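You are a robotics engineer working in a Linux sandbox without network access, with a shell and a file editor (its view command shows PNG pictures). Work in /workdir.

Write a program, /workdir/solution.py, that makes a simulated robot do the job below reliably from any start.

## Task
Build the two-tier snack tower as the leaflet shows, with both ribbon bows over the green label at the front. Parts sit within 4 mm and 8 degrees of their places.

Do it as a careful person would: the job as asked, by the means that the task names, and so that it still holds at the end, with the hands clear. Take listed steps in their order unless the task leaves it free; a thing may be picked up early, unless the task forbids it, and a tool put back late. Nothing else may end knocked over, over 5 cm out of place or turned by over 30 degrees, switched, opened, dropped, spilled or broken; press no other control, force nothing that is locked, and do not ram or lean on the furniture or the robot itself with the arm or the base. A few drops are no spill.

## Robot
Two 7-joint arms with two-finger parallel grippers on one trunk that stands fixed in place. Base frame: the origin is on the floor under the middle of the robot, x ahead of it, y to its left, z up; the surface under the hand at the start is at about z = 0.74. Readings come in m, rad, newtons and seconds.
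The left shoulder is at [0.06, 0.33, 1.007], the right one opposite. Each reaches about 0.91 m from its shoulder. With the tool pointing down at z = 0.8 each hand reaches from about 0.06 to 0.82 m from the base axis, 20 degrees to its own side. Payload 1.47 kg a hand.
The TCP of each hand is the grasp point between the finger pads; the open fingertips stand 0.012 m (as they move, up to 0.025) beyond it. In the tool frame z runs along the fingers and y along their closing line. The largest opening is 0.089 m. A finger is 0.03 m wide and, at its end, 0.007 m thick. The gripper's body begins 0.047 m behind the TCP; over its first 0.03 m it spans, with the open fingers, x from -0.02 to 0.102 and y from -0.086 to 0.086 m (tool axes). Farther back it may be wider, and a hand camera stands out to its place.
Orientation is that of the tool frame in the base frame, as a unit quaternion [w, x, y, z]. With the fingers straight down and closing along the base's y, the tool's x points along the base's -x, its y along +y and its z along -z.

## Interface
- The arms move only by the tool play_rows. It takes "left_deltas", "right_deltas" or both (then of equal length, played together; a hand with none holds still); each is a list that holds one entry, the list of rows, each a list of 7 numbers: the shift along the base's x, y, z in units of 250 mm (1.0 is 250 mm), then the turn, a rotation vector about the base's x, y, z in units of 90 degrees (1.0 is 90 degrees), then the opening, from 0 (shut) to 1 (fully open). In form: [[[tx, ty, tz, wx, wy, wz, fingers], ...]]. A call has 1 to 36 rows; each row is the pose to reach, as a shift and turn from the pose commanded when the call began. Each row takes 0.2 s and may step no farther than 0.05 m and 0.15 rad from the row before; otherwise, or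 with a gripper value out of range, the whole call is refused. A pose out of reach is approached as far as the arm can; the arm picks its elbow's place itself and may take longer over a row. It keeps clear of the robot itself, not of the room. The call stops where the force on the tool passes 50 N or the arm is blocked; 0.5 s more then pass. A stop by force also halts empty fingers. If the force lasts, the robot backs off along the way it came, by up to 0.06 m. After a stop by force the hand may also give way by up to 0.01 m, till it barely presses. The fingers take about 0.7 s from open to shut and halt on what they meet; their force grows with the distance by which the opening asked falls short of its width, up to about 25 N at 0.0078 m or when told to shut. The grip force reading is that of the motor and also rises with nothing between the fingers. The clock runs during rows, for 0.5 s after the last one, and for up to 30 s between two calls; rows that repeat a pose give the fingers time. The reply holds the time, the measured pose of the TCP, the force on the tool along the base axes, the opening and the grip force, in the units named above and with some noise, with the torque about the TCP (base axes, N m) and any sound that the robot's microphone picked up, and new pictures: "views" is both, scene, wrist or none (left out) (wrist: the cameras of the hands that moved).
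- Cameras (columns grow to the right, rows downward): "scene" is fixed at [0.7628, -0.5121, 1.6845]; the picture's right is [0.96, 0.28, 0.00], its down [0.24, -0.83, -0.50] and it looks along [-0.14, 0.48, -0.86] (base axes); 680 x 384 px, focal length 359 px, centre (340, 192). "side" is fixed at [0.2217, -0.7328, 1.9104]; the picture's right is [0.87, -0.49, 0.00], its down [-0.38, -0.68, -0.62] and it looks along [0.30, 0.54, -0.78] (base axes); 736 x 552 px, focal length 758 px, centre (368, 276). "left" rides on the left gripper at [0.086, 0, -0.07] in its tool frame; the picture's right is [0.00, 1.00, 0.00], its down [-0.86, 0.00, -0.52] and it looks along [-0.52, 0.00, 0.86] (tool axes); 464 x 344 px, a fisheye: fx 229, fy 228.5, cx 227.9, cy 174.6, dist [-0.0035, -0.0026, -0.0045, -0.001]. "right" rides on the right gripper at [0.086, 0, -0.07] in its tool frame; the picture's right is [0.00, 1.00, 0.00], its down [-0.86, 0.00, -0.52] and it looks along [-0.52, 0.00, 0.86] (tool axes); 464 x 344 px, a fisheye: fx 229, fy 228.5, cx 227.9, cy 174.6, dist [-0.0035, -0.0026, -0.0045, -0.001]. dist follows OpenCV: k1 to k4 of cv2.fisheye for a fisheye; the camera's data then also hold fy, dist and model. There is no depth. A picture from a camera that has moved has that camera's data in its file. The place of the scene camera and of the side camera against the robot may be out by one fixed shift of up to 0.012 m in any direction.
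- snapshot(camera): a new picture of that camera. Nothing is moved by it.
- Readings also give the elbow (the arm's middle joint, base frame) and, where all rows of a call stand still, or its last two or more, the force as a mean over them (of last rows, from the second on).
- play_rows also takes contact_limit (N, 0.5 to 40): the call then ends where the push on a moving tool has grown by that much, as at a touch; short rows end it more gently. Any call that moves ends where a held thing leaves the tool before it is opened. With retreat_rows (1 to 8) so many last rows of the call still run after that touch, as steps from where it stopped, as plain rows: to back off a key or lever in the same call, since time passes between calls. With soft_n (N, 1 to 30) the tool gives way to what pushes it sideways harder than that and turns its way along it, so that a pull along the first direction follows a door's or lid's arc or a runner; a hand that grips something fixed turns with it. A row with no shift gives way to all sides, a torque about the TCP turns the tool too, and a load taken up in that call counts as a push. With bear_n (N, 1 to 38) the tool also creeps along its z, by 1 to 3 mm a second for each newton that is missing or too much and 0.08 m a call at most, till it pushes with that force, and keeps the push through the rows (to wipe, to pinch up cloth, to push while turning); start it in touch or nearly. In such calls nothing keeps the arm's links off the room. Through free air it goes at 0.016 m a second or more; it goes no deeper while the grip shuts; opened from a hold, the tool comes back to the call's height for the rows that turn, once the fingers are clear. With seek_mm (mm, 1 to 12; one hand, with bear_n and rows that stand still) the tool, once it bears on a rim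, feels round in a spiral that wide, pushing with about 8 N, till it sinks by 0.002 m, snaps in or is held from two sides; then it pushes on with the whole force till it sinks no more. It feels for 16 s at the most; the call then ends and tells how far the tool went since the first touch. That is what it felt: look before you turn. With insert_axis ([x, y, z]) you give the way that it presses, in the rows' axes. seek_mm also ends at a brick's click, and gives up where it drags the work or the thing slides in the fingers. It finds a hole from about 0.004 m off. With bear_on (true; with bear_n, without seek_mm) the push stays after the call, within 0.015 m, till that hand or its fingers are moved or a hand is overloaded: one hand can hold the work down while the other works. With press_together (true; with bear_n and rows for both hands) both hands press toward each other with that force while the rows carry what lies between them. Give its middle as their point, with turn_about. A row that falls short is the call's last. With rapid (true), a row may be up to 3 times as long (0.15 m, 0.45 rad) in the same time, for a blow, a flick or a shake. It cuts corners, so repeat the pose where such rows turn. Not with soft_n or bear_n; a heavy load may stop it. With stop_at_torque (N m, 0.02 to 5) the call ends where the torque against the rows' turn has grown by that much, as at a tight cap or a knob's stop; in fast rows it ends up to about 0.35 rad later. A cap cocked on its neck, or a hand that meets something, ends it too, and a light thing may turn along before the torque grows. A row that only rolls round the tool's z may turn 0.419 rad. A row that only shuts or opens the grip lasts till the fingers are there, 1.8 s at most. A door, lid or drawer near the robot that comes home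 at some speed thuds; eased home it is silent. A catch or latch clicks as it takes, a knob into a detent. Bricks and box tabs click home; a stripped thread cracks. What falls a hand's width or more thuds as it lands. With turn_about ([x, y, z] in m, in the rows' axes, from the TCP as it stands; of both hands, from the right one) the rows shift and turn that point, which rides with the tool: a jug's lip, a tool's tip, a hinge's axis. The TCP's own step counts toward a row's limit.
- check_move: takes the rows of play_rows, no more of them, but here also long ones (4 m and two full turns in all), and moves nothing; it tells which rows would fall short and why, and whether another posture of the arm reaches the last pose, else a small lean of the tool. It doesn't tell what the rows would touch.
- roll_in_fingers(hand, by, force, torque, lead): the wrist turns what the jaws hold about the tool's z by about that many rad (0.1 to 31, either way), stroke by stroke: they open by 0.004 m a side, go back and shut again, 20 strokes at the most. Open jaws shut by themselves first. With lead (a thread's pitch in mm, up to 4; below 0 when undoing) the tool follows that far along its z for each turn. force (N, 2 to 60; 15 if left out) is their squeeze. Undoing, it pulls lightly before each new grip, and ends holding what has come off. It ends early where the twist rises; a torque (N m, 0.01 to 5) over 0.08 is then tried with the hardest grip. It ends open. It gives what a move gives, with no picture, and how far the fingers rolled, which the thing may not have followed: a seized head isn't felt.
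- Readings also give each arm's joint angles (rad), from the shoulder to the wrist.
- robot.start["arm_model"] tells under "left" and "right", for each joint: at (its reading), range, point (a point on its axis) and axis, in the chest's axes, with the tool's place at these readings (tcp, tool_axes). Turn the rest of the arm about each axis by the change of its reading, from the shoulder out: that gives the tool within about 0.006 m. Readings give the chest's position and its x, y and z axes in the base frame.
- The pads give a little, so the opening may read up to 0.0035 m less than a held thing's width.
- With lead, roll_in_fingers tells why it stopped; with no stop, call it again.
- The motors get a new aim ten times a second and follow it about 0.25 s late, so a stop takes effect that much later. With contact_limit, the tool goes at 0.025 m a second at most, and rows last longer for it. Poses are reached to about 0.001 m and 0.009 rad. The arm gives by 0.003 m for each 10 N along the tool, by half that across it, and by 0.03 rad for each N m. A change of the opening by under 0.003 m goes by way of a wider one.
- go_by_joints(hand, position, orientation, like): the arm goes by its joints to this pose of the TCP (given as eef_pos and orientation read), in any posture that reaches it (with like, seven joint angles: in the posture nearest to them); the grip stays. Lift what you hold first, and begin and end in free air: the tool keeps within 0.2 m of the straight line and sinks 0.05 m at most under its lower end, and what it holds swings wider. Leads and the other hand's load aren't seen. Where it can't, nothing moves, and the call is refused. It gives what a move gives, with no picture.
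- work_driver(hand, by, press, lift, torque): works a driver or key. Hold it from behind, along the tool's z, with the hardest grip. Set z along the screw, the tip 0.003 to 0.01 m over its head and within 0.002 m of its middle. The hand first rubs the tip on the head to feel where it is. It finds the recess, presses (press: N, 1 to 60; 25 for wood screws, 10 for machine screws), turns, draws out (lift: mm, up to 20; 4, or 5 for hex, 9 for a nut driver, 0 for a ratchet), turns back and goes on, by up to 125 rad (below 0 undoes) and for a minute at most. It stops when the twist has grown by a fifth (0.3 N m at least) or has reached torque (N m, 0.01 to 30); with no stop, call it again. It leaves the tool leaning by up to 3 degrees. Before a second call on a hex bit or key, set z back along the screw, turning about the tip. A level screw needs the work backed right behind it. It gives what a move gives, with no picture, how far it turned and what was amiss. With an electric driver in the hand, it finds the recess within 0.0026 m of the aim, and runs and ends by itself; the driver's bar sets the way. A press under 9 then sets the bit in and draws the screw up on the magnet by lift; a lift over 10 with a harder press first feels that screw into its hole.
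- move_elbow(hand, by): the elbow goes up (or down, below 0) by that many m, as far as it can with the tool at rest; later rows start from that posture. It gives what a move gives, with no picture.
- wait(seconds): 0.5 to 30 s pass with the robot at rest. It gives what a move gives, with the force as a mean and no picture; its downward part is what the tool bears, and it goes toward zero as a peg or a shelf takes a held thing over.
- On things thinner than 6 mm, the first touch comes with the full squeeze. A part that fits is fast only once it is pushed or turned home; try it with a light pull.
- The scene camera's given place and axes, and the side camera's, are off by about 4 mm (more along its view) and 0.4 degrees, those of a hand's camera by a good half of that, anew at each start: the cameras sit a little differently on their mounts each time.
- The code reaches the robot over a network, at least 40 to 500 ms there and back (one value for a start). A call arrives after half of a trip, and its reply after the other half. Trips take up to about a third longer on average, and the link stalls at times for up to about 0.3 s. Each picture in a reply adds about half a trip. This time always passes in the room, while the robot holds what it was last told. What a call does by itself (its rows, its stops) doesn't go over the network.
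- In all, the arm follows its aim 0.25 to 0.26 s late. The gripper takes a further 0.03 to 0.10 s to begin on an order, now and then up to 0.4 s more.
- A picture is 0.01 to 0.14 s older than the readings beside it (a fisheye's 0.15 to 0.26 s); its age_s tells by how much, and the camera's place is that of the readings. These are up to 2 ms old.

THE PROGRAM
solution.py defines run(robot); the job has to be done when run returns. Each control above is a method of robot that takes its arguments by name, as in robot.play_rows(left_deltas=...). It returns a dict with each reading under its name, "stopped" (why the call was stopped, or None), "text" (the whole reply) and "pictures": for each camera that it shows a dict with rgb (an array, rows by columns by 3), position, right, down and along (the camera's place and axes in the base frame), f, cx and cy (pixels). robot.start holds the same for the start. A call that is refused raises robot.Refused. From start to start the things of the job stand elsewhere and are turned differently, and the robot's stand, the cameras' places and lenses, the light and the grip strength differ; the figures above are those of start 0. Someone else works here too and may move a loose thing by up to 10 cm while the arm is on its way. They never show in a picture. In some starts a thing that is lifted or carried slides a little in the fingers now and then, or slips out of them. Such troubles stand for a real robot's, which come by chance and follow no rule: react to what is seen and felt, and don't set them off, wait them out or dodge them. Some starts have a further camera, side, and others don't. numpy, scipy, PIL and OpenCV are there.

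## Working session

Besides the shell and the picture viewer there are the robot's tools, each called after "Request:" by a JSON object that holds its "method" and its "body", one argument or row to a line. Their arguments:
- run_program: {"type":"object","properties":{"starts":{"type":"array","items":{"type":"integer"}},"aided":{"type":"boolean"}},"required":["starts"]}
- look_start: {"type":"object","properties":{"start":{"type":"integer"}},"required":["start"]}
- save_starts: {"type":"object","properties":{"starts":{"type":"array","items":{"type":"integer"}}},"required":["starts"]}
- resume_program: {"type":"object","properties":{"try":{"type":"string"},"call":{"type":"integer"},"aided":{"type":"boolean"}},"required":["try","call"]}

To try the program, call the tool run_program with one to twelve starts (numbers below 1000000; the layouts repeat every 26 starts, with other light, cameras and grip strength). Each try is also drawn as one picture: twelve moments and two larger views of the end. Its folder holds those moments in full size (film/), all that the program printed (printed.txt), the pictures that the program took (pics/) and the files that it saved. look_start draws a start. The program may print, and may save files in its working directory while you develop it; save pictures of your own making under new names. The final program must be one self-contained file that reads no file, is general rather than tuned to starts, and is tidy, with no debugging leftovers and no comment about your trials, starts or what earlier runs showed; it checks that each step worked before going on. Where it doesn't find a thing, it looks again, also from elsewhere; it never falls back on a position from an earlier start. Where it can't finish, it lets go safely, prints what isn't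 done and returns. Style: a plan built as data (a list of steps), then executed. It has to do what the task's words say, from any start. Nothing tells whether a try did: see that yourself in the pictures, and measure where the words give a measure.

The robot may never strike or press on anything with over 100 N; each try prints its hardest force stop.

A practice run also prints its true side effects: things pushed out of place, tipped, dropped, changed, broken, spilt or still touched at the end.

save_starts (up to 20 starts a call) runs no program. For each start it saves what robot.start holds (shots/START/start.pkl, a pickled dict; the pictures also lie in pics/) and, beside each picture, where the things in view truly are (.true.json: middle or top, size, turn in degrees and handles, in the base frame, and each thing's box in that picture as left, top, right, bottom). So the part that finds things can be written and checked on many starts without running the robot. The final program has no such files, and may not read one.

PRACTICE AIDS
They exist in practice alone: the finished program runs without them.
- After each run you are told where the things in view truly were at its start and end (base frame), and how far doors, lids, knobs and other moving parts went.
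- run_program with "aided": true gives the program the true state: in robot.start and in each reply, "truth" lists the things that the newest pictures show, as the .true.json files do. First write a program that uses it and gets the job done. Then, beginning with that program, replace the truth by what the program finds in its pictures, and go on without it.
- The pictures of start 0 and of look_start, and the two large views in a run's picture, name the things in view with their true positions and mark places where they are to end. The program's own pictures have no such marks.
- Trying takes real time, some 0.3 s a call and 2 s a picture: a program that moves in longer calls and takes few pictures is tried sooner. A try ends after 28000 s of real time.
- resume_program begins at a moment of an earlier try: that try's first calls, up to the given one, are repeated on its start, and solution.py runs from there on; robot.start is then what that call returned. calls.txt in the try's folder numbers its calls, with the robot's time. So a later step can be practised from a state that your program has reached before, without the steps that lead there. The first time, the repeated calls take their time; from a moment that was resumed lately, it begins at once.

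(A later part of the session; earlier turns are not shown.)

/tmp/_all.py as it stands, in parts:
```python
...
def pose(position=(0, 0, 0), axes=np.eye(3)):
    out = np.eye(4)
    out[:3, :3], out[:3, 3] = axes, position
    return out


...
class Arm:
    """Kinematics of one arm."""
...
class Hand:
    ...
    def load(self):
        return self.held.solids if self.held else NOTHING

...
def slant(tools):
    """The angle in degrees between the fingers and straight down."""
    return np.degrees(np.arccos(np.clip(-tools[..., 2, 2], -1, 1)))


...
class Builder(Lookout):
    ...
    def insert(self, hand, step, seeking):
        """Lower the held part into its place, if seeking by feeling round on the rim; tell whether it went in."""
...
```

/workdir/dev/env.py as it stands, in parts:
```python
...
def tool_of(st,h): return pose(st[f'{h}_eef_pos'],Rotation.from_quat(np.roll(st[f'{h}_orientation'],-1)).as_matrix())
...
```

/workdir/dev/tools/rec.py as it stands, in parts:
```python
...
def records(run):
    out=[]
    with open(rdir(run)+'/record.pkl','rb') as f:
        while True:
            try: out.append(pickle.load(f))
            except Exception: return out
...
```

Request:
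{"method": "run_program", "body": {
  "starts": [26,31,35,29]
}}

```text
start 26: the program ran to its end; ended at 800 s after 457 calls; force stops 0; side effects: none; picture: runs/015_start26/film.png
truly, at the start (base frame, m): tower base middle [0.564, 0.008, 0.765], turned -90.0 degrees; pandan wafer pack middle [0.772, 0.279, 0.795], turned -174.0 degrees; chocolate wafer pack middle [0.459, 0.226, 0.795], turned -43.0 degrees; pandan wafer pack middle [0.539, 0.165, 0.795], turned -174.0 degrees; chocolate wafer pack middle [0.729, 0.337, 0.795], turned -131.0 degrees; pandan wafer pack middle [0.75, -0.05, 0.795], turned -63.0 degrees; chocolate wafer pack middle [0.601, 0.326, 0.795], turned 176.0 degrees; pandan wafer pack middle [0.488, 0.314, 0.795], turned 128.0 degrees; chocolate wafer pack middle [0.844, 0.249, 0.786], turned 34.0 degrees; toffee bar middle [0.571, 0.268, 0.784], turned 11.0 degrees; toffee bar middle [0.41, 0.42, 0.775], turned -76.0 degrees; toffee bar middle [0.334, 0.076, 0.775], turned 148.0 degrees; toffee bar middle [0.665, 0.161, 0.784], turned 156.0 degrees; card column middle [0.504, -0.159, 0.796], turned 47.0 degrees; upper tier middle [0.69, -0.2, 0.799], turned -90.0 degrees; large ribbon hoop middle [0.581, -0.34, 0.762], turned -90.0 degrees
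truly, at the end (base frame, m): tower base middle [0.564, 0.008, 0.765], turned -90.0 degrees; pandan wafer pack middle [0.498, 0.009, 0.809], turned -90.0 degrees; chocolate wafer pack middle [0.517, -0.039, 0.809], turned -45.0 degrees; pandan wafer pack middle [0.629, 0.008, 0.809], turned -90.0 degrees; chocolate wafer pack middle [0.611, 0.055, 0.809], turned 135.0 degrees; pandan wafer pack middle [0.564, 0.075, 0.809], turned 0.0 degrees; chocolate wafer pack middle [0.611, -0.039, 0.809], turned -135.0 degrees; pandan wafer pack middle [0.565, -0.057, 0.809], turned 0.0 degrees; chocolate wafer pack middle [0.518, 0.056, 0.809], turned 45.0 degrees; toffee bar middle [0.529, 0.009, 0.9], turned -90.0 degrees; toffee bar middle [0.6, 0.009, 0.9], turned -90.0 degrees; toffee bar middle [0.565, -0.027, 0.9], turned 180.0 degrees; toffee bar middle [0.565, 0.046, 0.9], turned -180.0 degrees; card column middle [0.565, 0.009, 0.81], turned 0.0 degrees; upper tier middle [0.565, 0.009, 0.897], turned -90.0 degrees; large ribbon hoop middle [0.554, 0.009, 0.794], turned -89.0 degrees
 0.14  0.04 -0.08] 0.0321 0.947 75
[422] measure small hoop [ 1.093  -0.5144 -1.0403] 0.813 0.426 202
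[425] short right [-0.0002  0.0008  0.0081] stopped in row 26 (right hand): the force on the tool changed by as much as was asked; the [0.1 0.7 1.6]
[425] INSERT lower the small hoop round the bars [0.1  0.97 4.64] 0.295 [0.1 0.7 1.6]
[426] short right [-0.      0.0012  0.0082] stopped in row 3 (right hand): the force on the tool changed by as much as was asked; the  [-0.6 -0.3  0.9]
[426] PUSHED [0.35 1.37 4.39] [-0.6 -0.3  0.9]
[430] follow upper tier [0.39 0.2  0.05] 0.0656 1 65
[430] track small hoop [0.2  2.38 1.72] 2.77 0.878 98
[430] STEP put the crescent in the post 754
[430] fetch right crescent topper [ 0.7359 -0.352   0.8005] slant 3.46 0.051 0.007 0.000678
[434] track crescent topper [-1.28 -0.54  0.15] 0.487 0.765 85
[437] gripped 0.0005 [ 0.57 -0.31  0.15] 0.317 [-0.4  0.5 -0.8]
[441] follow upper tier [-1.05  0.04  0.07] 0.203 0.964 83
[441] measure crescent topper [-1.1184  1.006   1.0789] 1.38 0.713 87
[444] short right [ 0.     -0.0005  0.0031] stopped in row 15 (right hand): the force on the tool changed by as much as was asked; the [-0.6 -0.4  1.2]
[444] INSERT put the crescent in the post [-0.06 -0.06 -0.16] 0.209 [-0.6 -0.4  1.2]
[448] follow upper tier [ 0.02  0.12 -0.03] 0.0583 0.949 59
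[448] track crescent topper [-0.7363  0.8043  0.6643] 2.17 0.737 95
[448] STEP check the whole tower 784
[456] follow upper tier [1.84 0.53 0.4 ] 0.25 0.824 204
[456] final card column [-0.28  0.41 -0.14] 0.848 0 0
[456] final green pack [-0.84 -1.44  0.09] 0.653 0.714 35
[456] final green pack [0.01 0.18 0.15] 1.01 0.783 60
[456] final green pack [-0.08 -0.85  0.21] 0.187 0.793 58
[456] final green pack [0.12 0.82 0.21] 0.619 0.686 102
[456] final brown pack [ 0.29 -1.36  0.14] 0.766 0.8 40
[456] final brown pack [ 0.54 -1.1   0.27] 1.01 0.726 62
[456] final brown pack [-0.13 -0.23 -0.18] 1 0.517 58
[456] final brown pack [0.21 0.78 0.11] 0.442 0.647 68
[456] final large hoop [-0.52  0.53 -0.01] 0.8 0.478 247
[456] final upper tier [1.02 0.46 0.39] 0.785 0.831 189
[456] final toffee bar [-0.44  0.02 -0.38] 0.331 0.829 76
[456] final toffee bar [-0.49  0.22 -0.12] 0.738 0.806 103
[456] final toffee bar [-0.29 -0.09 -0.39] 0.296 0.807 135
[456] final toffee bar [ 0.71 -0.68 -0.02] 0.204 0.801 141
[456] final small hoop [0.14 2.26 1.19] 2.47 0.6 335
[456] final crescent topper [-0.9   0.78  0.14] 2.43 0.7 283
The tower is built.
[457] cpu 52 clock 800

start 31: the program ran to its end; ended at 284 s after 258 calls; force stops 0; side effects: st wafer0 is still touched; picture: runs/015_start31/film.png
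truly, at the start (base frame, m): tower base middle [0.475, 0.078, 0.765], turned 66.0 degrees; pandan wafer pack middle [0.836, 0.322, 0.751], turned -86.0 degrees; chocolate wafer pack middle [0.566, 0.539, 0.786], turned 89.0 degrees; pandan wafer pack middle [0.645, 0.407, 0.795], turned -50.0 degrees; chocolate wafer pack middle [0.617, 0.529, 0.786], turned -80.0 degrees; pandan wafer pack middle [0.647, 0.343, 0.795], turned 76.0 degrees; chocolate wafer pack middle [0.487, 0.277, 0.795], turned -96.0 degrees; pandan wafer pack middle [0.595, 0.396, 0.795], turned 107.0 degrees; chocolate wafer pack middle [0.799, 0.399, 0.786], turned 60.0 degrees; toffee bar middle [0.67, 0.188, 0.784], turned -34.0 degrees; toffee bar middle [0.667, 0.539, 0.775], turned -106.0 degrees; toffee bar middle [0.754, 0.117, 0.784], turned 119.0 degrees; toffee bar middle [0.493, 0.34, 0.784], turned -98.0 degrees; card column middle [0.468, -0.135, 0.796], turned 135.0 degrees; upper tier middle [0.69, -0.15, 0.799], turned -90.0 degrees; large ribbon hoop middle [0.58, -0.29, 0.762], turned -90.0 degrees
truly, at the end (base frame, m): tower base middle [0.518, 0.078, 0.765], turned -90.0 degrees; pandan wafer pack middle [0.698, 0.212, 1.373], turned -96.0 degrees; chocolate wafer pack middle [0.566, 0.539, 0.786], turned 89.0 degrees; pandan wafer pack middle [0.518, 0.144, 0.809], turned 1.0 degrees; chocolate wafer pack middle [0.617, 0.529, 0.786], turned -80.0 degrees; pandan wafer pack middle [0.584, 0.077, 0.809], turned 90.0 degrees; chocolate wafer pack middle [0.487, 0.277, 0.795], turned -96.0 degrees; pandan wafer pack middle [0.519, 0.012, 0.809], turned -180.0 degrees; chocolate wafer pack middle [0.799, 0.399, 0.786], turned 60.0 degrees; toffee bar middle [0.67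, 0.188, 0.784], turned -34.0 degrees; toffee bar middle [0.667, 0.539, 0.775], turned -106.0 degrees; toffee bar middle [0.754, 0.117, 0.784], turned 119.0 degrees; toffee bar middle [0.493, 0.34, 0.784], turned -98.0 degrees; card column middle [0.518, 0.077, 0.81], turned 90.0 degrees; upper tier middle [0.69, -0.15, 0.799], turned -90.0 degrees; large ribbon hoop middle [0.581, -0.29, 0.762], turned -90.0 degrees
rouble, put the held part down: the left arm found no free way.
[231] refused it found no way there; nothing moved
[232] refused it found no way there; nothing moved
[233] refused it found no way there; nothing moved
[234] refused it found no way there; nothing moved
[235] refused it found no way there; nothing moved
[235] set down [ 0.2923 -0.0651  0.751 ] [0.77 0.64 0.  ] 45
[236] refused it found no way there; nothing moved
[237] refused it found no way there; nothing moved
[238] refused it found no way there; nothing moved
[239] refused it found no way there; nothing moved
Trouble, put the held part down: the left arm found no free way.
[240] refused it found no way there; nothing moved
[241] refused it found no way there; nothing moved
[242] refused it found no way there; nothing moved
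[243] refused it found no way there; nothing moved
[244] refused it found no way there; nothing moved
[244] set down [ 0.2923 -0.0651  0.751 ] [0.77 0.64 0.  ] 45
[245] refused it found no way there; nothing moved
[246] refused it found no way there; nothing moved
[247] refused it found no way there; nothing moved
[248] refused it found no way there; nothing moved
Trouble, put the held part down: the left arm found no free way.
[249] refused it found no way there; nothing moved
[250] refused it found no way there; nothing moved
[251] refused it found no way there; nothing moved
[252] refused it found no way there; nothing moved
[253] refused it found no way there; nothing moved
[254] refused it found no way there; nothing moved
[255] refused it found no way there; nothing moved
[256] refused it found no way there; nothing moved
[257] refused it found no way there; nothing moved
[258] refused it found no way there; nothing moved
Not done: put a green pack at the front of the base.
Not done: put a brown pack at the back right of the base.
Not done: put a brown pack at the back left of the base.
Not done: put a brown pack at the front right of the base.
Not done: put a brown pack at the front left of the base.
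Not done: lower the large hoop round the packs.
Not done: set the upper tier on the column.
Not done: put a toffee bar at the back of the upper tier.
Not done: put a toffee bar at the right of the upper tier.
Not done: put a toffee bar at the left of the upper tier.
Not done: put a toffee bar at the front of the upper tier.
Not done: lower the small hoop round the bars.
Not done: put the crescent in the post.
Not done: check the whole tower.
[258] cpu 38.8 clock 270

start 35: the program ran to its end; ended at 874 s after 531 calls; force stops 0; side effects: none; picture: runs/015_start35/film.png
truly, at the start (base frame, m): tower base middle [0.595, 0.04, 0.765], turned -90.0 degrees; pandan wafer pack middle [0.538, 0.26, 0.795], turned -139.0 degrees; chocolate wafer pack middle [0.877, 0.306, 0.786], turned -143.0 degrees; pandan wafer pack middle [0.702, 0.413, 0.795], turned -29.0 degrees; chocolate wafer pack middle [0.649, 0.343, 0.795], turned -107.0 degrees; pandan wafer pack middle [0.467, 0.276, 0.795], turned -96.0 degrees; chocolate wafer pack middle [0.8, 0.457, 0.786], turned 83.0 degrees; pandan wafer pack middle [0.397, -0.072, 0.751], turned 92.0 degrees; chocolate wafer pack middle [0.724, 0.278, 0.795], turned -73.0 degrees; toffee bar middle [0.646, 0.26, 0.784], turned -129.0 degrees; toffee bar middle [0.618, 0.446, 0.784], turned -10.0 degrees; toffee bar middle [0.697, 0.503, 0.775], turned 14.0 degrees; toffee bar middle [0.747, 0.194, 0.784], turned 173.0 degrees; card column middle [0.385, 0.213, 0.76], turned 75.0 degrees; upper tier middle [0.69, -0.15, 0.799], turned -90.0 degrees; large ribbon hoop middle [0.581, -0.29, 0.762], turned -90.0 degrees
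truly, at the end (base frame, m): tower base middle [0.591, 0.039, 0.765], turned -89.0 degrees; pandan wafer pack middle [0.593, -0.027, 0.809], turned -179.0 degrees; chocolate wafer pack middle [0.544, 0.085, 0.809], turned 46.0 degrees; pandan wafer pack middle [0.658, 0.04, 0.809], turned -89.0 degrees; chocolate wafer pack middle [0.638, 0.086, 0.809], turned -44.0 degrees; pandan wafer pack middle [0.591, 0.105, 0.809], turned 1.0 degrees; chocolate wafer pack middle [0.546, -0.009, 0.809], turned -44.0 degrees; pandan wafer pack middle [0.525, 0.038, 0.809], turned -89.0 degrees; chocolate wafer pack middle [0.639, -0.007, 0.809], turned 46.0 degrees; toffee bar middle [0.592, 0.002, 0.9], turned 1.0 degrees; toffee bar middle [0.627, 0.04, 0.9], turned -89.0 degrees; toffee bar middle [0.591, 0.074, 0.9], turned 1.0 degrees; toffee bar middle [0.555, 0.037, 0.9], turned -89.0 degrees; card column middle [0.591, 0.039, 0.81], turned 1.0 degrees; upper tier middle [0.592, 0.038, 0.897], turned 1.0 degrees; large ribbon hoop middle [0.581, 0.039, 0.794], turned -89.0 degrees
fetch right small hoop [ 0.5856 -0.2903  0.762 ] slant 15 0.058 0.008 2.4
[489] track small hoop [-0.38 -0.45  0.  ] 0.272 0.966 232
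[492] gripped 0.0005 [-0.32  0.45  0.22] 0.326 [ 0.2 -1.  -0.6]
[497] follow upper tier [-0.05 -0.4   0.02] 0.265 0.906 85
[497] measure small hoop [ 1.74  0.99 -2.81] 2.35 0.911 203
[500] short right [0.0006 0.0003 0.0044] stopped in row 26 (right hand): the force on the tool changed by as much as was asked; the [-0.4 -0.1  0.6]
[500] INSERT lower the small hoop round the bars [0.3875 0.6378 1.1919] 0.207 [-0.4 -0.1  0.6]
[504] follow upper tier [0.22 0.09 0.12] 0.108 1 67
[504] track small hoop [0.49 0.87 1.48] 0.278 0.919 86
[504] STEP put the crescent in the post 833
[504] fetch right crescent topper [ 0.7343 -0.3034  0.8035] slant 4.14 0.014 0.009 1
[508] track crescent topper [-0.6   0.9   0.11] 0.323 0.843 70
[511] gripped 0.0001 [-0.09 -0.05  0.32] 0.291 [1.  0.6 0.7]
[515] follow upper tier [0.09 0.35 0.08] 0.319 0.975 79
[515] measure crescent topper [ 0.05  0.97 -0.  ] 1.96 0.757 37
[518] short right [-0.0001  0.0001  0.0032] stopped in row 15 (right hand): the force on the tool changed by as much as was asked; the [0.1 0.4 0.7]
[518] INSERT put the crescent in the post [-0.06 -0.09  0.24] 0.374 [0.1 0.4 0.7]
[522] follow upper tier [-0.1  -0.12 -0.03] 0.131 0.935 62
[522] track crescent topper [ 0.35 -1.36 -0.16] 0.769 0.52 50
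[522] STEP check the whole tower 858
[530] follow upper tier [0.63 0.22 0.08] 0.328 0.891 202
[530] final card column [ 0.4   1.23 -0.36] 1.33 0 0
[530] final green pack [ 0.84 -0.18  0.32] 1.45 0.789 38
[530] final green pack [1.64 0.48 0.25] 1.26 0.803 61
[530] final green pack [1.28 0.23 0.27] 1.07 0.86 57
[530] final green pack [ 0.21 -1.24  0.59] 0.202 0.705 95
[530] final brown pack [1.9  0.   0.15] 0.953 0.854 41
[530] final brown pack [0.73 0.06 0.31] 0.351 0.672 64
[530] final brown pack [ 1.12 -1.57  0.06] 0.879 0.534 58
[530] final brown pack [ 0.63 -0.14  0.41] 1.24 0.682 66
[530] final large hoop [-0.29  0.25  0.33] 0.886 0.517 236
[530] final upper tier [-0.2 -0.4  0.4] 0.794 0.893 197
[530] final toffee bar [-0.46  0.72  0.02] 0.562 0.883 77
[530] final toffee bar [ 0.09 -0.16 -0.14] 0.795 0.798 109
[530] final toffee bar [ 0.19 -0.29 -0.42] 0.746 0.856 132
[530] final toffee bar [-0.17 -0.76 -0.18] 0.409 0.823 147
[530] final small hoop [0.56 0.78 1.39] 0.234 0.634 328
[530] final crescent topper [-0.38  1.46  0.29] 2.07 0.702 282
The tower is built.
[531] cpu 57.5 clock 874

start 29: the program ran to its end; ended at 681 s after 380 calls; force stops 0; side effects: none; picture: runs/015_start29/film.png
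truly, at the start (base frame, m): tower base middle [0.591, -0.05, 0.765], turned -90.0 degrees; pandan wafer pack middle [0.852, 0.185, 0.759], turned -94.0 degrees; chocolate wafer pack middle [0.836, 0.262, 0.759], turned 161.0 degrees; pandan wafer pack middle [0.643, 0.204, 0.795], turned 47.0 degrees; chocolate wafer pack middle [0.779, 0.449, 0.759], turned 170.0 degrees; pandan wafer pack middle [0.748, -0.05, 0.795], turned -112.0 degrees; chocolate wafer pack middle [0.383, 0.24, 0.759], turned -92.0 degrees; pandan wafer pack middle [0.611, 0.283, 0.795], turned 82.0 degrees; chocolate wafer pack middle [0.693, 0.206, 0.795], turned 73.0 degrees; toffee bar middle [0.51, 0.105, 0.784], turned 175.0 degrees; toffee bar middle [0.592, 0.192, 0.784], turned 27.0 degrees; toffee bar middle [0.531, 0.264, 0.784], turned -162.0 degrees; toffee bar middle [0.455, 0.009, 0.784], turned 56.0 degrees; card column middle [0.491, -0.23, 0.796], turned -5.0 degrees; upper tier middle [0.687, -0.239, 0.799], turned -90.0 degrees; large ribbon hoop middle [0.577, -0.38, 0.762], turned -90.0 degrees
truly, at the end (base frame, m): tower base middle [0.586, -0.056, 0.765], turned -90.0 degrees; pandan wafer pack middle [0.52, -0.057, 0.809], turned -90.0 degrees; chocolate wafer pack middle [0.836, 0.262, 0.759], turned 161.0 degrees; pandan wafer pack middle [0.587, 0.011, 0.809], turned -180.0 degrees; chocolate wafer pack middle [0.779, 0.449, 0.759], turned 170.0 degrees; pandan wafer pack middle [0.587, -0.121, 0.809], turned -179.0 degrees; chocolate wafer pack middle [0.634, -0.009, 0.809], turned 135.0 degrees; pandan wafer pack middle [0.653, -0.055, 0.809], turned -90.0 degrees; chocolate wafer pack middle [0.634, -0.102, 0.809], turned -135.0 degrees; toffee bar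 middle [0.51, 0.105, 0.784], turned 175.0 degrees; toffee bar middle [0.592, 0.192, 0.784], turned 27.0 degrees; toffee bar middle [0.531, 0.264, 0.784], turned -162.0 degrees; toffee bar middle [0.455, 0.009, 0.784], turned 56.0 degrees; card column middle [0.586, -0.056, 0.81], turned 0.0 degrees; upper tier middle [0.687, -0.239, 0.799], turned -90.0 degrees; large ribbon hoop middle [0.577, -0.38, 0.762], turned -90.0 degrees
 in row 4 (right hand): the force on the tool changed by as much as was asked; the  [ 0.8 -0.1  0.3]
[368] INSERT put a brown pack at the back left of the base [ 0.31  0.47 19.28] 0.123 [ 0.8 -0.1  0.3]
[369] seek   it sank and bears again, or is held from two sides; the com
[369] SOUGHT [0.19 0.43 2.48] 0.465 [ 0.4 -0.7  0. ]
[372] follow base [ 0.1  -0.07  0.  ] 0.00405 1 103
[372] track brown pack [ 0.03  0.46 -0.17] 1.09 0.889 45
[372] STEP put a brown pack at the front right of the base 653
Trouble, put a brown pack at the front right of the base: no grip on the brown pack was found.
[379] follow base [0.56 1.68 0.  ] 0.0871 0.803 340
[379] STEP put a brown pack at the front right of the base 667
Trouble, put a brown pack at the front right of the base: no grip on the brown pack was found.
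[379] STEP put a brown pack at the front right of the base 667
Trouble, put a brown pack at the front right of the base: no grip on the brown pack was found.
[379] STEP put a brown pack at the front right of the base 667
Trouble, put a brown pack at the front right of the base: no grip on the brown pack was found.
[379] STEP put a brown pack at the front right of the base 667
Trouble, put a brown pack at the front right of the base: no grip on the brown pack was found.
[379] STEP put a brown pack at the front right of the base 667
Trouble, put a brown pack at the front right of the base: no grip on the brown pack was found.
[379] STEP put a brown pack at the front right of the base 667
Trouble, put a brown pack at the front right of the base: no grip on the brown pack was found.
[379] STEP put a brown pack at the front right of the base 667
Trouble, put a brown pack at the front right of the base: no grip on the brown pack was found.
[379] STEP put a brown pack at the front right of the base 667
Trouble, put a brown pack at the front right of the base: no grip on the brown pack was found.
Not done: put a brown pack at the front right of the base.
Not done: put a brown pack at the front left of the base.
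Not done: lower the large hoop round the packs.
Not done: set the upper tier on the column.
Not done: put a toffee bar at the back of the upper tier.
Not done: put a toffee bar at the right of the upper tier.
Not done: put a toffee bar at the left of the upper tier.
Not done: put a toffee bar at the front of the upper tier.
Not done: lower the small hoop round the bars.
Not done: put the crescent in the post.
Not done: check the whole tower.
[380] cpu 67.4 clock 681
```

```bash
cd /workdir/runs; grep -n -v "refused\|Not done" 015_start31/printed.txt | sed -n 55,95p | cut -c1-200; echo; grep -E "search|flip|fetch|set down|Trouble" 015_start29/printed.txt | head -48 | cut -c1-150
```

```text
55:[91] follow base [-0.64 -0.18  0.  ] 0.0232 0.706 180
56:[91] track green pack [0.4886 0.096  1.0096] 0.41 0.776 58
57:[91] STEP put a green pack at the right of the base 187
58:[91] fetch left green pack [0.5944 0.3961 0.795 ] slant 0 0.038 0.007 4.95e-06
59:[94] track green pack [-0.62 -0.83  0.  ] 0.317 0.807 57
60:[97] gripped -0.0004 [-0.03  0.5   0.  ] 0.106 [ 0.   0.2 -0.7]
61:[102] follow base [0.71 0.98 0.  ] 0.00963 0.927 314
62:[102] measure green pack [ 1.45  0.43 -0.58] 1.47 0.92 50
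63:[104] follow base [-0.5  -0.12  0.  ] 0.0986 0.577 220
64:[106] short left [0.0001 0.     0.0036] stopped in row 11 (left hand): the force on the tool changed by as much as was asked; the  [ 0.   0.9 -0.2]
65:[106] INSERT put a green pack at the right of the base [ 0.605  -0.0896  0.7765] 0.114 [ 0.   0.9 -0.2]
66:[109] follow base [-0.41 -0.52  0.  ] 0.0848 0.528 229
67:[109] track green pack [ 0.01  0.25 -0.19] 0.618 0.741 54
68:[109] STEP put a green pack at the left of the base 215
69:[109] fetch left green pack [0.6446 0.4069 0.795 ] slant 0 0.038 0.007 5.08e-05
70:[113] track green pack [-0.38 -0.61  0.  ] 0.0955 0.822 73
71:[116] gripped -0.0005 [0.15 0.23 0.2 ] 0.234 [ 0.1 -0.8  0.9]
72:[120] follow base [-0.03 -0.61  0.  ] 0.0366 0.943 193
73:[120] measure green pack [ 1.049   0.0446 -1.1801] 0.922 0.941 51
74:[122] follow base [0.19 0.08 0.  ] 0.57 0.796 142
75:[124] short left [ 0.     -0.0009  0.0089] stopped in row 9 (left hand): the force on the tool changed by as much as was asked; the c [ 0.3 -0.2 -0.2]
76:[124] INSERT put a green pack at the left of the base [ 0.4  -0.63  5.58] 0.0893 [ 0.3 -0.2 -0.2]
77:[125] short left [-0.     -0.0006  0.0097] stopped in row 2 (left hand): the force on the tool changed by as much as was asked; the c [0.7 0.6 0.7]
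78:[125] PUSHED [ 0.4  -0.43  5.68] [0.7 0.6 0.7]
79:[128] follow base [-0.1  0.1  0. ] 0.0977 0.683 142
80:[128] track green pack [-0.18  0.49 -0.11] 0.357 0.696 56
81:[128] STEP put a green pack at the front of the base 242
82:[128] fetch left green pack [0.8357 0.3225 0.751 ] slant 45 0.038 0.004 2.59
83:[132] track green pack [-2.68 -1.    0.  ] 0.493 0.978 45
84:[135] gripped -0.0004 [ 0.24 -0.8  -0.17] 0.193 [ 0.1 -0.6  0.1]
85:[137] set down [ 0.2923 -0.0651  0.751 ] [0.77 0.64 0.  ] 45
88:Trouble, put a green pack at the front of the base: the left arm found no free way.
93:[145] STEP put a green pack at the front of the base 265
94:[145] set down [ 0.2923 -0.0651  0.751 ] [0.77 0.64 0.  ] 45
99:Trouble, put a green pack at the front of the base: the left arm found no free way.
103:[154] STEP put a green pack at the front of the base 270
104:[154] set down [ 0.2923 -0.0651  0.751 ] [0.77 0.64 0.  ] 45
109:Trouble, put a green pack at the front of the base: the left arm found no free way.
115:[163] STEP put a green pack at the front of the base 270
116:[163] set down [ 0.2923 -0.0651  0.751 ] [0.77 0.64 0.  ] 45
121:Trouble, put a green pack at the front of the base: the left arm found no free way.

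[23] search base [ 0.5916 -0.0488  0.7765] 33864 0.95 0.85
[36] search base [ 0.5918 -0.0499  0.7767] 118339 0.97 0.96
[36] search upper tier [ 0.6875 -0.2395  0.8104] 22262 0.93 0.87
[36] search large hoop [ 0.5788 -0.3761  0.762 ] 11407 0.8 0.57
[36] search small hoop [ 0.5835 -0.3758  0.762 ] 6054 0.82 0.6
[36] search green pack [0.6433 0.2028 0.7899] 10393 0.9 0.75
[36] search green pack [ 0.7482 -0.0506  0.795 ] 5799 0.91 0.57
[36] search green pack [0.8492 0.1809 0.759 ] 5779 0.83 0.48
[36] search green pack [0.6103 0.2808 0.795 ] 4230 0.88 0.56
[36] search brown pack [0.6934 0.2051 0.7898] 7562 0.82 0.83
[36] search brown pack [0.7807 0.449  0.753 ] 4648 0.91 0.8
[36] flip brown pack [0.7807 0.449  0.753 ] -6.12
[36] search brown pack [0.8368 0.2615 0.7526] 4967 0.9 0.72
[36] search brown pack [0.386  0.2353 0.759 ] 2810 0.78 0.74
[36] flip brown pack [0.386  0.2353 0.759 ] -5.49
[36] search toffee bar [0.4559 0.0085 0.78  ] 6734 0.87 0.83
[36] search toffee bar [0.5109 0.1043 0.784 ] 6337 0.85 0.56
[36] search toffee bar [0.5919 0.192  0.779 ] 4259 0.87 0.83
[36] search toffee bar [0.5317 0.263  0.784 ] 3356 0.88 0.63
[36] search crescent topper [ 0.7331 -0.3915  0.7992] 1249 0.73 0.57
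[36] search card column [ 0.493  -0.2291  0.796 ] 13871 0.88 0.58
[39] fetch right card column [ 0.493  -0.2291  0.796 ] slant 1.21e-06 0.04 0.007 0.00147
Trouble, stand the column in the base's middle: the card column looks different from close by.
[51] search card column [ 0.4937 -0.2299  0.792 ] 4800 0.89 0.84
[51] fetch right card column [ 0.4937 -0.2299  0.792 ] slant 0.295 0.04 0.007 0.00882
[76] fetch left green pack [0.6103 0.2808 0.795 ] slant 15 0.038 0.007 5e-05
[98] fetch right green pack [ 0.7482 -0.0506  0.795 ] slant 15 0.022 0.007 0.175
[117] fetch left green pack [0.6433 0.2028 0.7899] slant 0.642 0.038 0.007 1.31
[143] fetch left green pack [0.8492 0.1809 0.759 ] slant 30 0.022 0.004 1.41
[152] set down [0.3416 0.0452 0.759 ] [0.34 0.94 0.  ] 30
[161] fetch left green pack [0.3572 0.09   0.759 ] slant 30 0.022 0.007 1.14
[170] set down [0.3573 0.0885 0.74  ] [-0.  0.  1.] 60
[180] fetch right green pack [0.3574 0.086  0.786 ] slant 0 0.038 0.007 7.66e-06
[198] fetch left brown pack [0.6934 0.2051 0.7898] slant 0.885 0.038 0.007 4.92e-07
[207] set down [0.3573 0.0885 0.74  ] [0. 0. 1.] 0
[215] fetch right brown pack [0.3577 0.0909 0.786 ] slant 0 0.022 0.007 2.28e-06
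[235] fetch right brown pack [0.386  0.2353 0.759 ] slant 45 0.022 0.007 1.6
Trouble, put a brown pack at the back left of the base: the fingers met something at the brown pack.
[256] search brown pack [0.3836 0.2398 0.7552] 3736 0.94 0.86
[256] flip brown pack [0.3836 0.2398 0.7552] -6.34
[256] fetch right brown pack [0.3836 0.2398 0.7552] slant 1.18 0.022 0.007 0.828
Trouble, put a brown pack at the back left of the base: the fingers missed the brown pack.
[280] search brown pack [0.3353 0.3199 0.759 ] 3490 0.92 0.65
[280] flip brown pack [0.3353 0.3199 0.759 ] -2.88
[280] fetch left brown pack [0.3353 0.3199 0.759 ] slant 1.48e-06 0.022 0.007 1.99
[289] set down [0.3573 0.0425 0.759 ] [0. 1. 0.] 0
Trouble, put a brown pack at the back left of the base: the left arm found no free way.
[298] set down [0.3573 0.0425 0.759 ] [0. 1. 0.] 0
```

View /workdir/runs/015_start26/film.png

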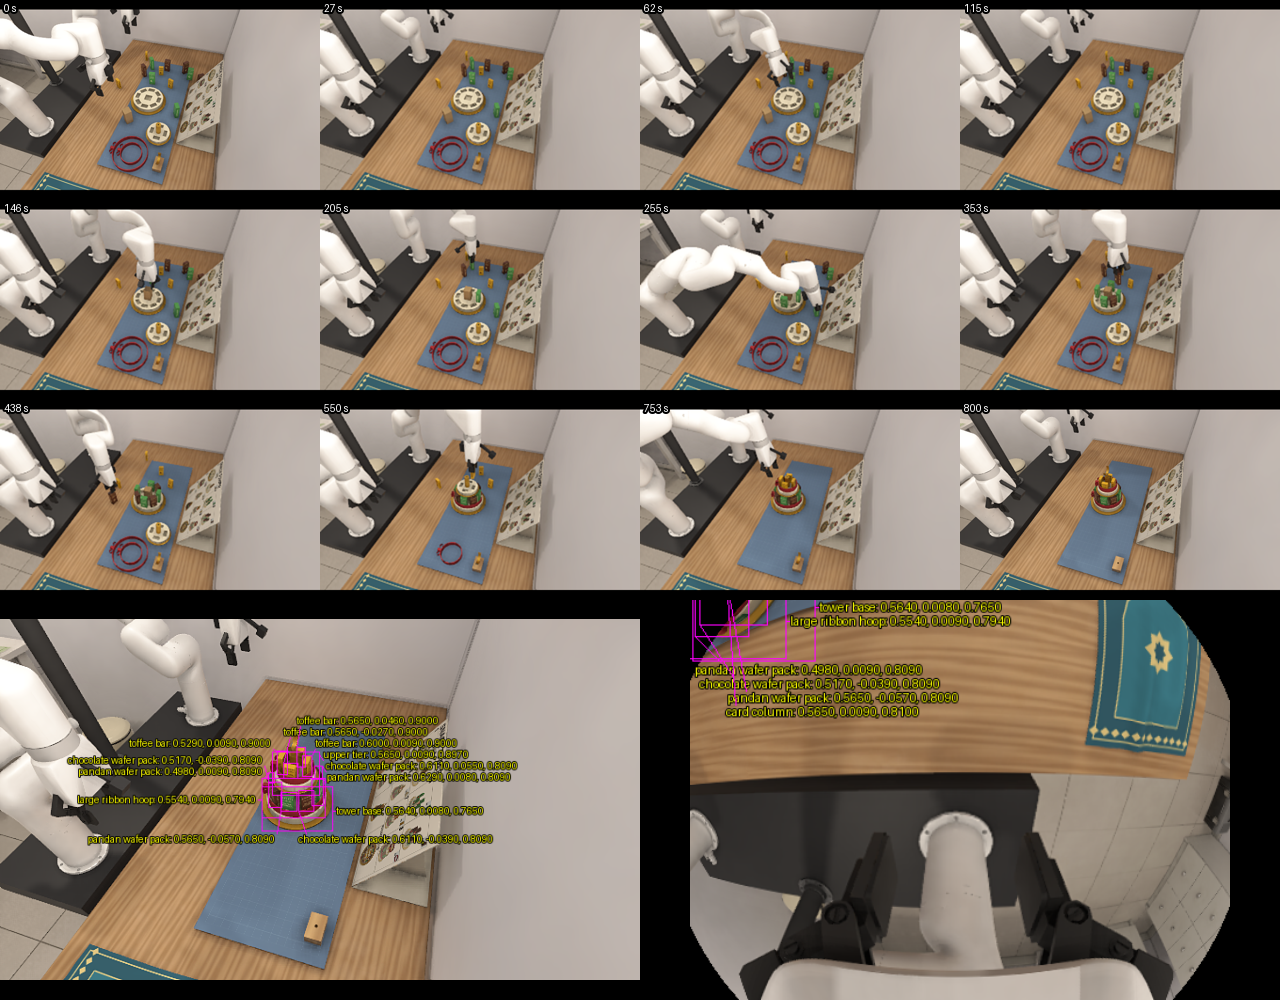

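```bash
cd /workdir/runs; grep -h calibrated 015_start*/printed.txt 014_start*/printed.txt | cut -c1-150; cat /workdir/dev/p3_view.py | sed -n 1,75p; cd /workdir/dev; cat > /tmp/t15.py <<'E'
import sys; sys.path.insert(0,'/workdir/dev/tools')
from rec import *
np.set_printoptions(precision=2)
R=records('015_start31'); arm=Arm(R[0][2],'left'); q=None
for k in range(136,146):
    n,a,r=R[k]
    print(k,n,np.array(a.get('position',[])),np.array(a.get('like',[])),'REF' if 'refused' in r else np.array(r['left_joint angles']))
E
python3 /tmp/t15.py
```

```text
[32] calibrated left 9 [0.5646 0.0079 0.7454] 180 0.97 [-0.0004 -0.0005 -0.0011]
[39] calibrated right 7 [0.5647 0.0074 0.7454] -180 0.983 [ 0.0006 -0.0008  0.0016]
[29] calibrated left 9 [ 0.5914 -0.0499  0.7445] -90.1 0.962 [-0.0002 -0.0014  0.0001]
[36] calibrated right 7 [ 0.5919 -0.0498  0.7445] -89.7 0.981 [ 0.0006 -0.0035  0.0012]
[29] calibrated left 9 [0.4748 0.0783 0.7517] -24.3 0.995 [-0.003  -0.0009 -0.0034]
[36] calibrated right 7 [0.4748 0.0776 0.7517] -24.5 0.995 [0.0024 0.0002 0.0017]
[29] calibrated left 9 [0.5947 0.0396 0.749 ] -90.1 0.996 [0.0014 0.0011 0.0018]
[36] calibrated right 7 [0.5943 0.0394 0.749 ] -90 0.961 [-0.0007  0.0002 -0.0017]
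[33] calibrated left 9 [0.5639 0.0081 0.749 ] -0.0954 0.989 [-0.0006  0.0006 -0.0016]
[40] calibrated right 7 [0.5633 0.0082 0.749 ] -0.0752 0.995 [ 0.0012 -0.0012 -0.0017]
[29] calibrated left 9 [ 0.4913 -0.186   0.749 ] 5.15 0.992 [ 0.0014 -0.0017  0.0035]
[37] calibrated right 7 [ 0.491  -0.1865  0.749 ] 5.12 0.989 [-0.002   0.0015 -0.0015]
[29] calibrated left 9 [0.4751 0.0778 0.749 ] -114 0.992 [-0.0005  0.0005 -0.0021]
[36] calibrated right 7 [0.4757 0.0774 0.749 ] -114 0.992 [ 0.0021 -0.0002  0.0016]
[29] calibrated left 9 [0.5949 0.04   0.7536] -89.9 0.989 [ 0.0011  0.0016 -0.0025]
[36] calibrated right 7 [0.5951 0.0403 0.7536] -90.2 0.994 [ 0.0004  0.0028 -0.0001]
# ---------------------------------------------------------------- pictures

WOOD, BLUE, PAPER, WHITE, CARD, BROWN, YELLOW, GREEN, RED, VAGUE, UNSEEN = range(11)


def disc(size):
    return cv2.getStructuringElement(cv2.MORPH_ELLIPSE, (size, size))


def tidy(mask, close, open_):
    mask = cv2.morphologyEx(mask.astype(np.uint8), cv2.MORPH_OPEN, disc(2) | 1)
    mask = cv2.morphologyEx(mask, cv2.MORPH_CLOSE, disc(close))
    return cv2.morphologyEx(mask, cv2.MORPH_OPEN, disc(open_)) > 0


def tones(image, blur):
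    """Log red over green, log green over blue and log green."""
    logs = np.log(cv2.GaussianBlur(image, (0, 0), blur) + 4)
    return np.dstack([logs[..., 0] - logs[..., 1], logs[..., 1] - logs[..., 2], logs[..., 1]])


@dataclass
class Camera:
    """What has been learnt about a camera: how it sits on its mount, and how it shows mat and wood."""
    mount: np.ndarray = field(default_factory=pose)
    mat: tuple = (-0.2, -0.2, 4.7)
    wood: float = -0.095

    def label(self, image):
        """The colour of every pixel, judged against the blue of the mat."""
        sharp, smooth = tones(image, 0.7), tones(image, 1.3)
        a, b, light = np.moveaxis(smooth, -1, 0)
        blue = (a + b < -0.2) & (np.abs(a - b) < 0.15) & (light > 3.8)
        if blue.sum() > 4000:
            self.mat = np.median(smooth[blue], 0)
        a, b, light = np.moveaxis(smooth - self.mat, -1, 0)
        tan, hue = (np.abs(a - 0.41) < 0.1) & (np.abs(b - 0.52) < 0.12), 0.67 * b - a - 0.068 * light
        if tan.sum() > 20000:
            self.wood = np.median(hue[tan])
        a, b, light = np.moveaxis(sharp - self.mat, -1, 0)
        plain = (np.abs(a - 0.2) < 0.11) & (np.abs(b - 0.25) < 0.17)
        red = a - b > 0.55
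        labels = np.where(light < -0.55, VAGUE, WOOD).astype(np.uint8)
        for colour, mask in (
                (BLUE, (np.abs(a) < 0.1) & (np.abs(b) < 0.12)), (PAPER, plain),
                (WHITE, plain & (b > 0.26) & (light > 0.35)),
                (CARD, tidy(tan & (hue > self.wood + 0.018), 5, 5)), (VAGUE, plain & (light < -0.6)),
                (BROWN, tidy((a - 0.7 * b > 0.16 + 0.05 * light) & (a > 0.33) & (light < 0.2) & ~red, 9, 3)),
                (YELLOW, tidy((b > 0.62) & (a > 0.25) & (b - a > 0.26), 7, 3)),
                (GREEN, tidy((a < 0.1) & (b > 0.4) & (b - a > 0.45), 7, 3)), (RED, red), (UNSEEN, light < -2.4)):
            labels[mask] = colour
        for colour in (WOOD, PAPER, CARD):
            mask = (labels == colour).astype(np.uint8)
            labels[mask > cv2.morphologyEx(mask, cv2.MORPH_OPEN, disc(3) | 1)] = VAGUE
        return labels


class View:
    """One picture; the pixels that show the robot's own solids count as unseen."""

    def __init__(self, picture, camera, robot=()):
        self.camera = camera
        axes = np.array([picture["right"], picture["down"], picture["along"]]).T
        self.given = pose(picture["position"], Rotation.from_matrix(axes).as_matrix())
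        self.focal = picture["f"], picture.get("fy", picture["f"])
        self.centre = picture["cx"], picture["cy"]
        self.bend = picture.get("dist") if picture.get("model") == "fisheye" else None
        self.image = np.ascontiguousarray(picture["rgb"])
        self.labels = camera.label(self.image.astype(np.float32))
        self.labels[self.outline(robot)] = UNSEEN

    @property
    def eye(self):
        return self.given @ self.camera.mount

136 play_rows [] [] [-0.03  0.99  0.32  1.33  1.65 -0.34 -1.69]
137 play_rows [] [] [-0.24  0.97  0.76  1.08  1.93 -0.67 -2.29]
138 go_by_joints [0.84 0.24 1.11] [-0.18  0.61  0.57  1.34  1.45 -0.12 -1.71] REF
139 go_by_joints [0.79 0.32 1.11] [-0.24  0.67  0.76  1.08  1.93 -0.67 -2.29] [-0.28  0.69  0.82  1.09  1.87 -0.68 -2.26]
140 go_by_joints [0.8  0.15 1.24] [-0.08  0.47  0.61  1.31  1.4  -0.17 -1.57] REF
141 go_by_joints [0.77 0.2  1.28] [-0.21  0.28  0.62  1.47  1.4  -0.13 -1.7 ] REF
142 go_by_joints [0.77 0.2  1.3 ] [-0.21  0.29  0.62  1.42  1.4  -0.1  -1.7 ] REF
143 go_by_joints [0.74 0.2  1.33] [-0.21  0.2   0.62  1.47  1.4  -0.13 -1.7 ] REF
144 go_by_joints [0.71 0.32 1.18] [-0.43  0.37  0.84  1.31  2.16 -0.68 -2.37] [-0.45  0.38  0.87  1.32  2.13 -0.69 -2.35]
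145 go_by_joints [0.71 0.24 1.31] [-0.33  0.04  0.65  1.64  1.6  -0.14 -1.76] REF
```

```bash
cd /workdir/dev; cat > /tmp/t16.py <<'E'
import sys; sys.path.insert(0,'/workdir/dev/tools')
from rec import *
np.set_printoptions(precision=2)
out=[]
for d in sorted(glob.glob('/workdir/runs/0*/record.pkl')):
    f=open(d,'rb'); st=None; k=-1
    while True:
        try: n,a,r=pickle.load(f)
        except Exception: break
        k+=1
        if n=='start': st0={x:y for x,y in r.items() if x!='pictures'}
        if n=='go_by_joints':
            h=a['hand']; T=pose(a['position'],Rotation.from_quat(np.roll(a['orientation'],-1)).as_matrix())
            out.append((d.split('/')[3],k,h,st[f'{h}_grip_force']>5,np.array(st[f'{h}_joint angles']),np.array(a['like']),tool_of(st,h),T,None if 'refused' in r else np.array(r[f'{h}_joint angles']),r.get('refused'),None if 'refused' in r else r['clock']-st['clock']))
        if 'refused' not in r: st={x:y for x,y in r.items() if x not in('pictures','_state')}
pickle.dump(out,open('/tmp/gbj.pkl','wb'))
print(len(out),sum(o[8] is None for o in out),collections.Counter(o[9] for o in out))
seen=set()
for o in out:
    key=(tuple(o[4].round(1)),tuple(o[5].round(1)))
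    if o[8] is None and key not in seen and o[0][:3]!='014' :
        seen.add(key)
        if len(seen)<28: print(o[0],o[1],o[2][0],int(o[3]),o[4],o[5],round(slant(o[6])),round(slant(o[7])))
E
python3 /tmp/t16.py
```

```text
3244 243 Counter({None: 3001, 'it found no way there; nothing moved': 243})
012_start5 222 l 0 [ 1.4   0.56  0.04  1.87 -0.83  1.49 -0.59] [ 1.46  0.44 -0.02  1.86 -0.8   1.56 -0.68] 59 59
015_start29 292 l 1 [-0.74 -0.05  1.09  2.26  2.1  -0.49  0.87] [-0.27 -0.09  0.75  2.31  1.4  -0.03  1.35] 44 52
015_start29 293 l 1 [-0.74 -0.05  1.09  2.26  2.1  -0.49  0.87] [-0.55 -0.28  0.82  2.35  1.58  0.01  0.65] 44 57
015_start29 295 l 1 [-0.74 -0.05  1.09  2.26  2.1  -0.49  0.87] [-0.55 -0.22  0.82  2.28  1.57  0.02  0.65] 44 59
015_start29 296 l 1 [-0.74 -0.05  1.09  2.26  2.1  -0.49  0.87] [-0.55 -0.36  0.82  2.35  1.58  0.01  0.65] 44 61
015_start29 298 l 1 [-0.7  -0.33  1.07  2.27  2.05 -0.52  0.91] [-0.52 -0.49  0.8   2.35  1.54 -0.01  0.68] 60 67
015_start29 299 l 1 [-0.7  -0.33  1.07  2.27  2.05 -0.52  0.91] [ 0.02 -0.24  0.53  2.34  1.02  0.19  1.61] 60 52
015_start29 322 l 1 [ 0.31  0.   -0.16  2.38 -1.56 -0.39  0.71] [ 0.49 -0.18 -0.13  2.35 -1.02  0.22  0.72] 48 50
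015_start31 138 l 1 [-0.24  0.97  0.76  1.08  1.93 -0.67 -2.29] [-0.18  0.61  0.57  1.34  1.45 -0.12 -1.71] 45 73
015_start31 140 l 1 [-0.28  0.69  0.82  1.09  1.87 -0.68 -2.26] [-0.08  0.47  0.61  1.31  1.4  -0.17 -1.57] 62 82
015_start31 141 l 1 [-0.28  0.69  0.82  1.09  1.87 -0.68 -2.26] [-0.21  0.28  0.62  1.47  1.4  -0.13 -1.7 ] 62 83
015_start31 142 l 1 [-0.28  0.69  0.82  1.09  1.87 -0.68 -2.26] [-0.21  0.29  0.62  1.42  1.4  -0.1  -1.7 ] 62 85
015_start31 143 l 1 [-0.28  0.69  0.82  1.09  1.87 -0.68 -2.26] [-0.21  0.2   0.62  1.47  1.4  -0.13 -1.7 ] 62 87
015_start31 145 l 1 [-0.45  0.38  0.87  1.32  2.13 -0.69 -2.35] [-0.33  0.04  0.65  1.64  1.6  -0.14 -1.76] 62 84
015_start31 146 l 1 [-0.45  0.38  0.87  1.32  2.13 -0.69 -2.35] [-0.2   0.26  0.65  1.32  1.6  -0.04 -1.63] 62 92
015_start31 147 l 1 [-0.45  0.38  0.87  1.32  2.13 -0.69 -2.35] [-0.33  0.16  0.65  1.51  1.6  -0.13 -1.76] 62 85
015_start31 148 l 1 [-0.45  0.38  0.87  1.32  2.13 -0.69 -2.35] [ 0.01  0.28  0.65  1.48  1.43 -0.17 -1.17] 62 82
015_start31 150 l 1 [-0.96  0.23  1.4   1.36  2.29 -0.82 -2.48] [-0.58  0.15  1.05  1.35  1.72 -0.13 -1.73] 62 96
015_start31 151 l 1 [-0.96  0.23  1.4   1.36  2.29 -0.82 -2.48] [-0.72 -0.07  1.05  1.67  1.72 -0.23 -1.86] 62 85
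015_start31 152 l 1 [-0.96  0.23  1.4   1.36  2.29 -0.82 -2.48] [-0.72 -0.06  1.05  1.62  1.72 -0.2  -1.86] 62 88
015_start31 154 l 1 [-0.83 -0.13  1.15  1.59  1.98 -0.24 -2.14] [-0.48 -0.52  0.7   1.98  1.15  0.35 -1.24] 88 77
015_start31 155 l 1 [-0.83 -0.13  1.15  1.59  1.98 -0.24 -2.14] [-0.62 -0.22  0.86  1.72  1.48  0.2  -1.6 ] 88 87
015_start31 156 l 1 [-0.83 -0.13  1.15  1.59  1.98 -0.24 -2.14] [-0.27 -0.04  0.85  1.67  1.31  0.19 -1.03] 88 83
015_start31 157 l 1 [-0.83 -0.13  1.15  1.59  1.98 -0.24 -2.14] [-0.28 -0.1   0.88  1.73  1.32  0.19 -1.02] 88 81
015_start31 159 l 1 [-0.83 -0.13  1.15  1.59  1.98 -0.24 -2.14] [-0.62 -0.34  0.86  1.84  1.48  0.2  -1.6 ] 88 84
015_start31 161 l 1 [-0.83 -0.13  1.15  1.59  1.98 -0.24 -2.14] [-0.62 -0.42  0.86  1.84  1.48  0.2  -1.6 ] 88 86
015_start31 162 l 1 [-0.83 -0.13  1.15  1.59  1.98 -0.24 -2.14] [-0.62 -0.39  0.86  1.8   1.48  0.29 -1.6 ] 88 86
```

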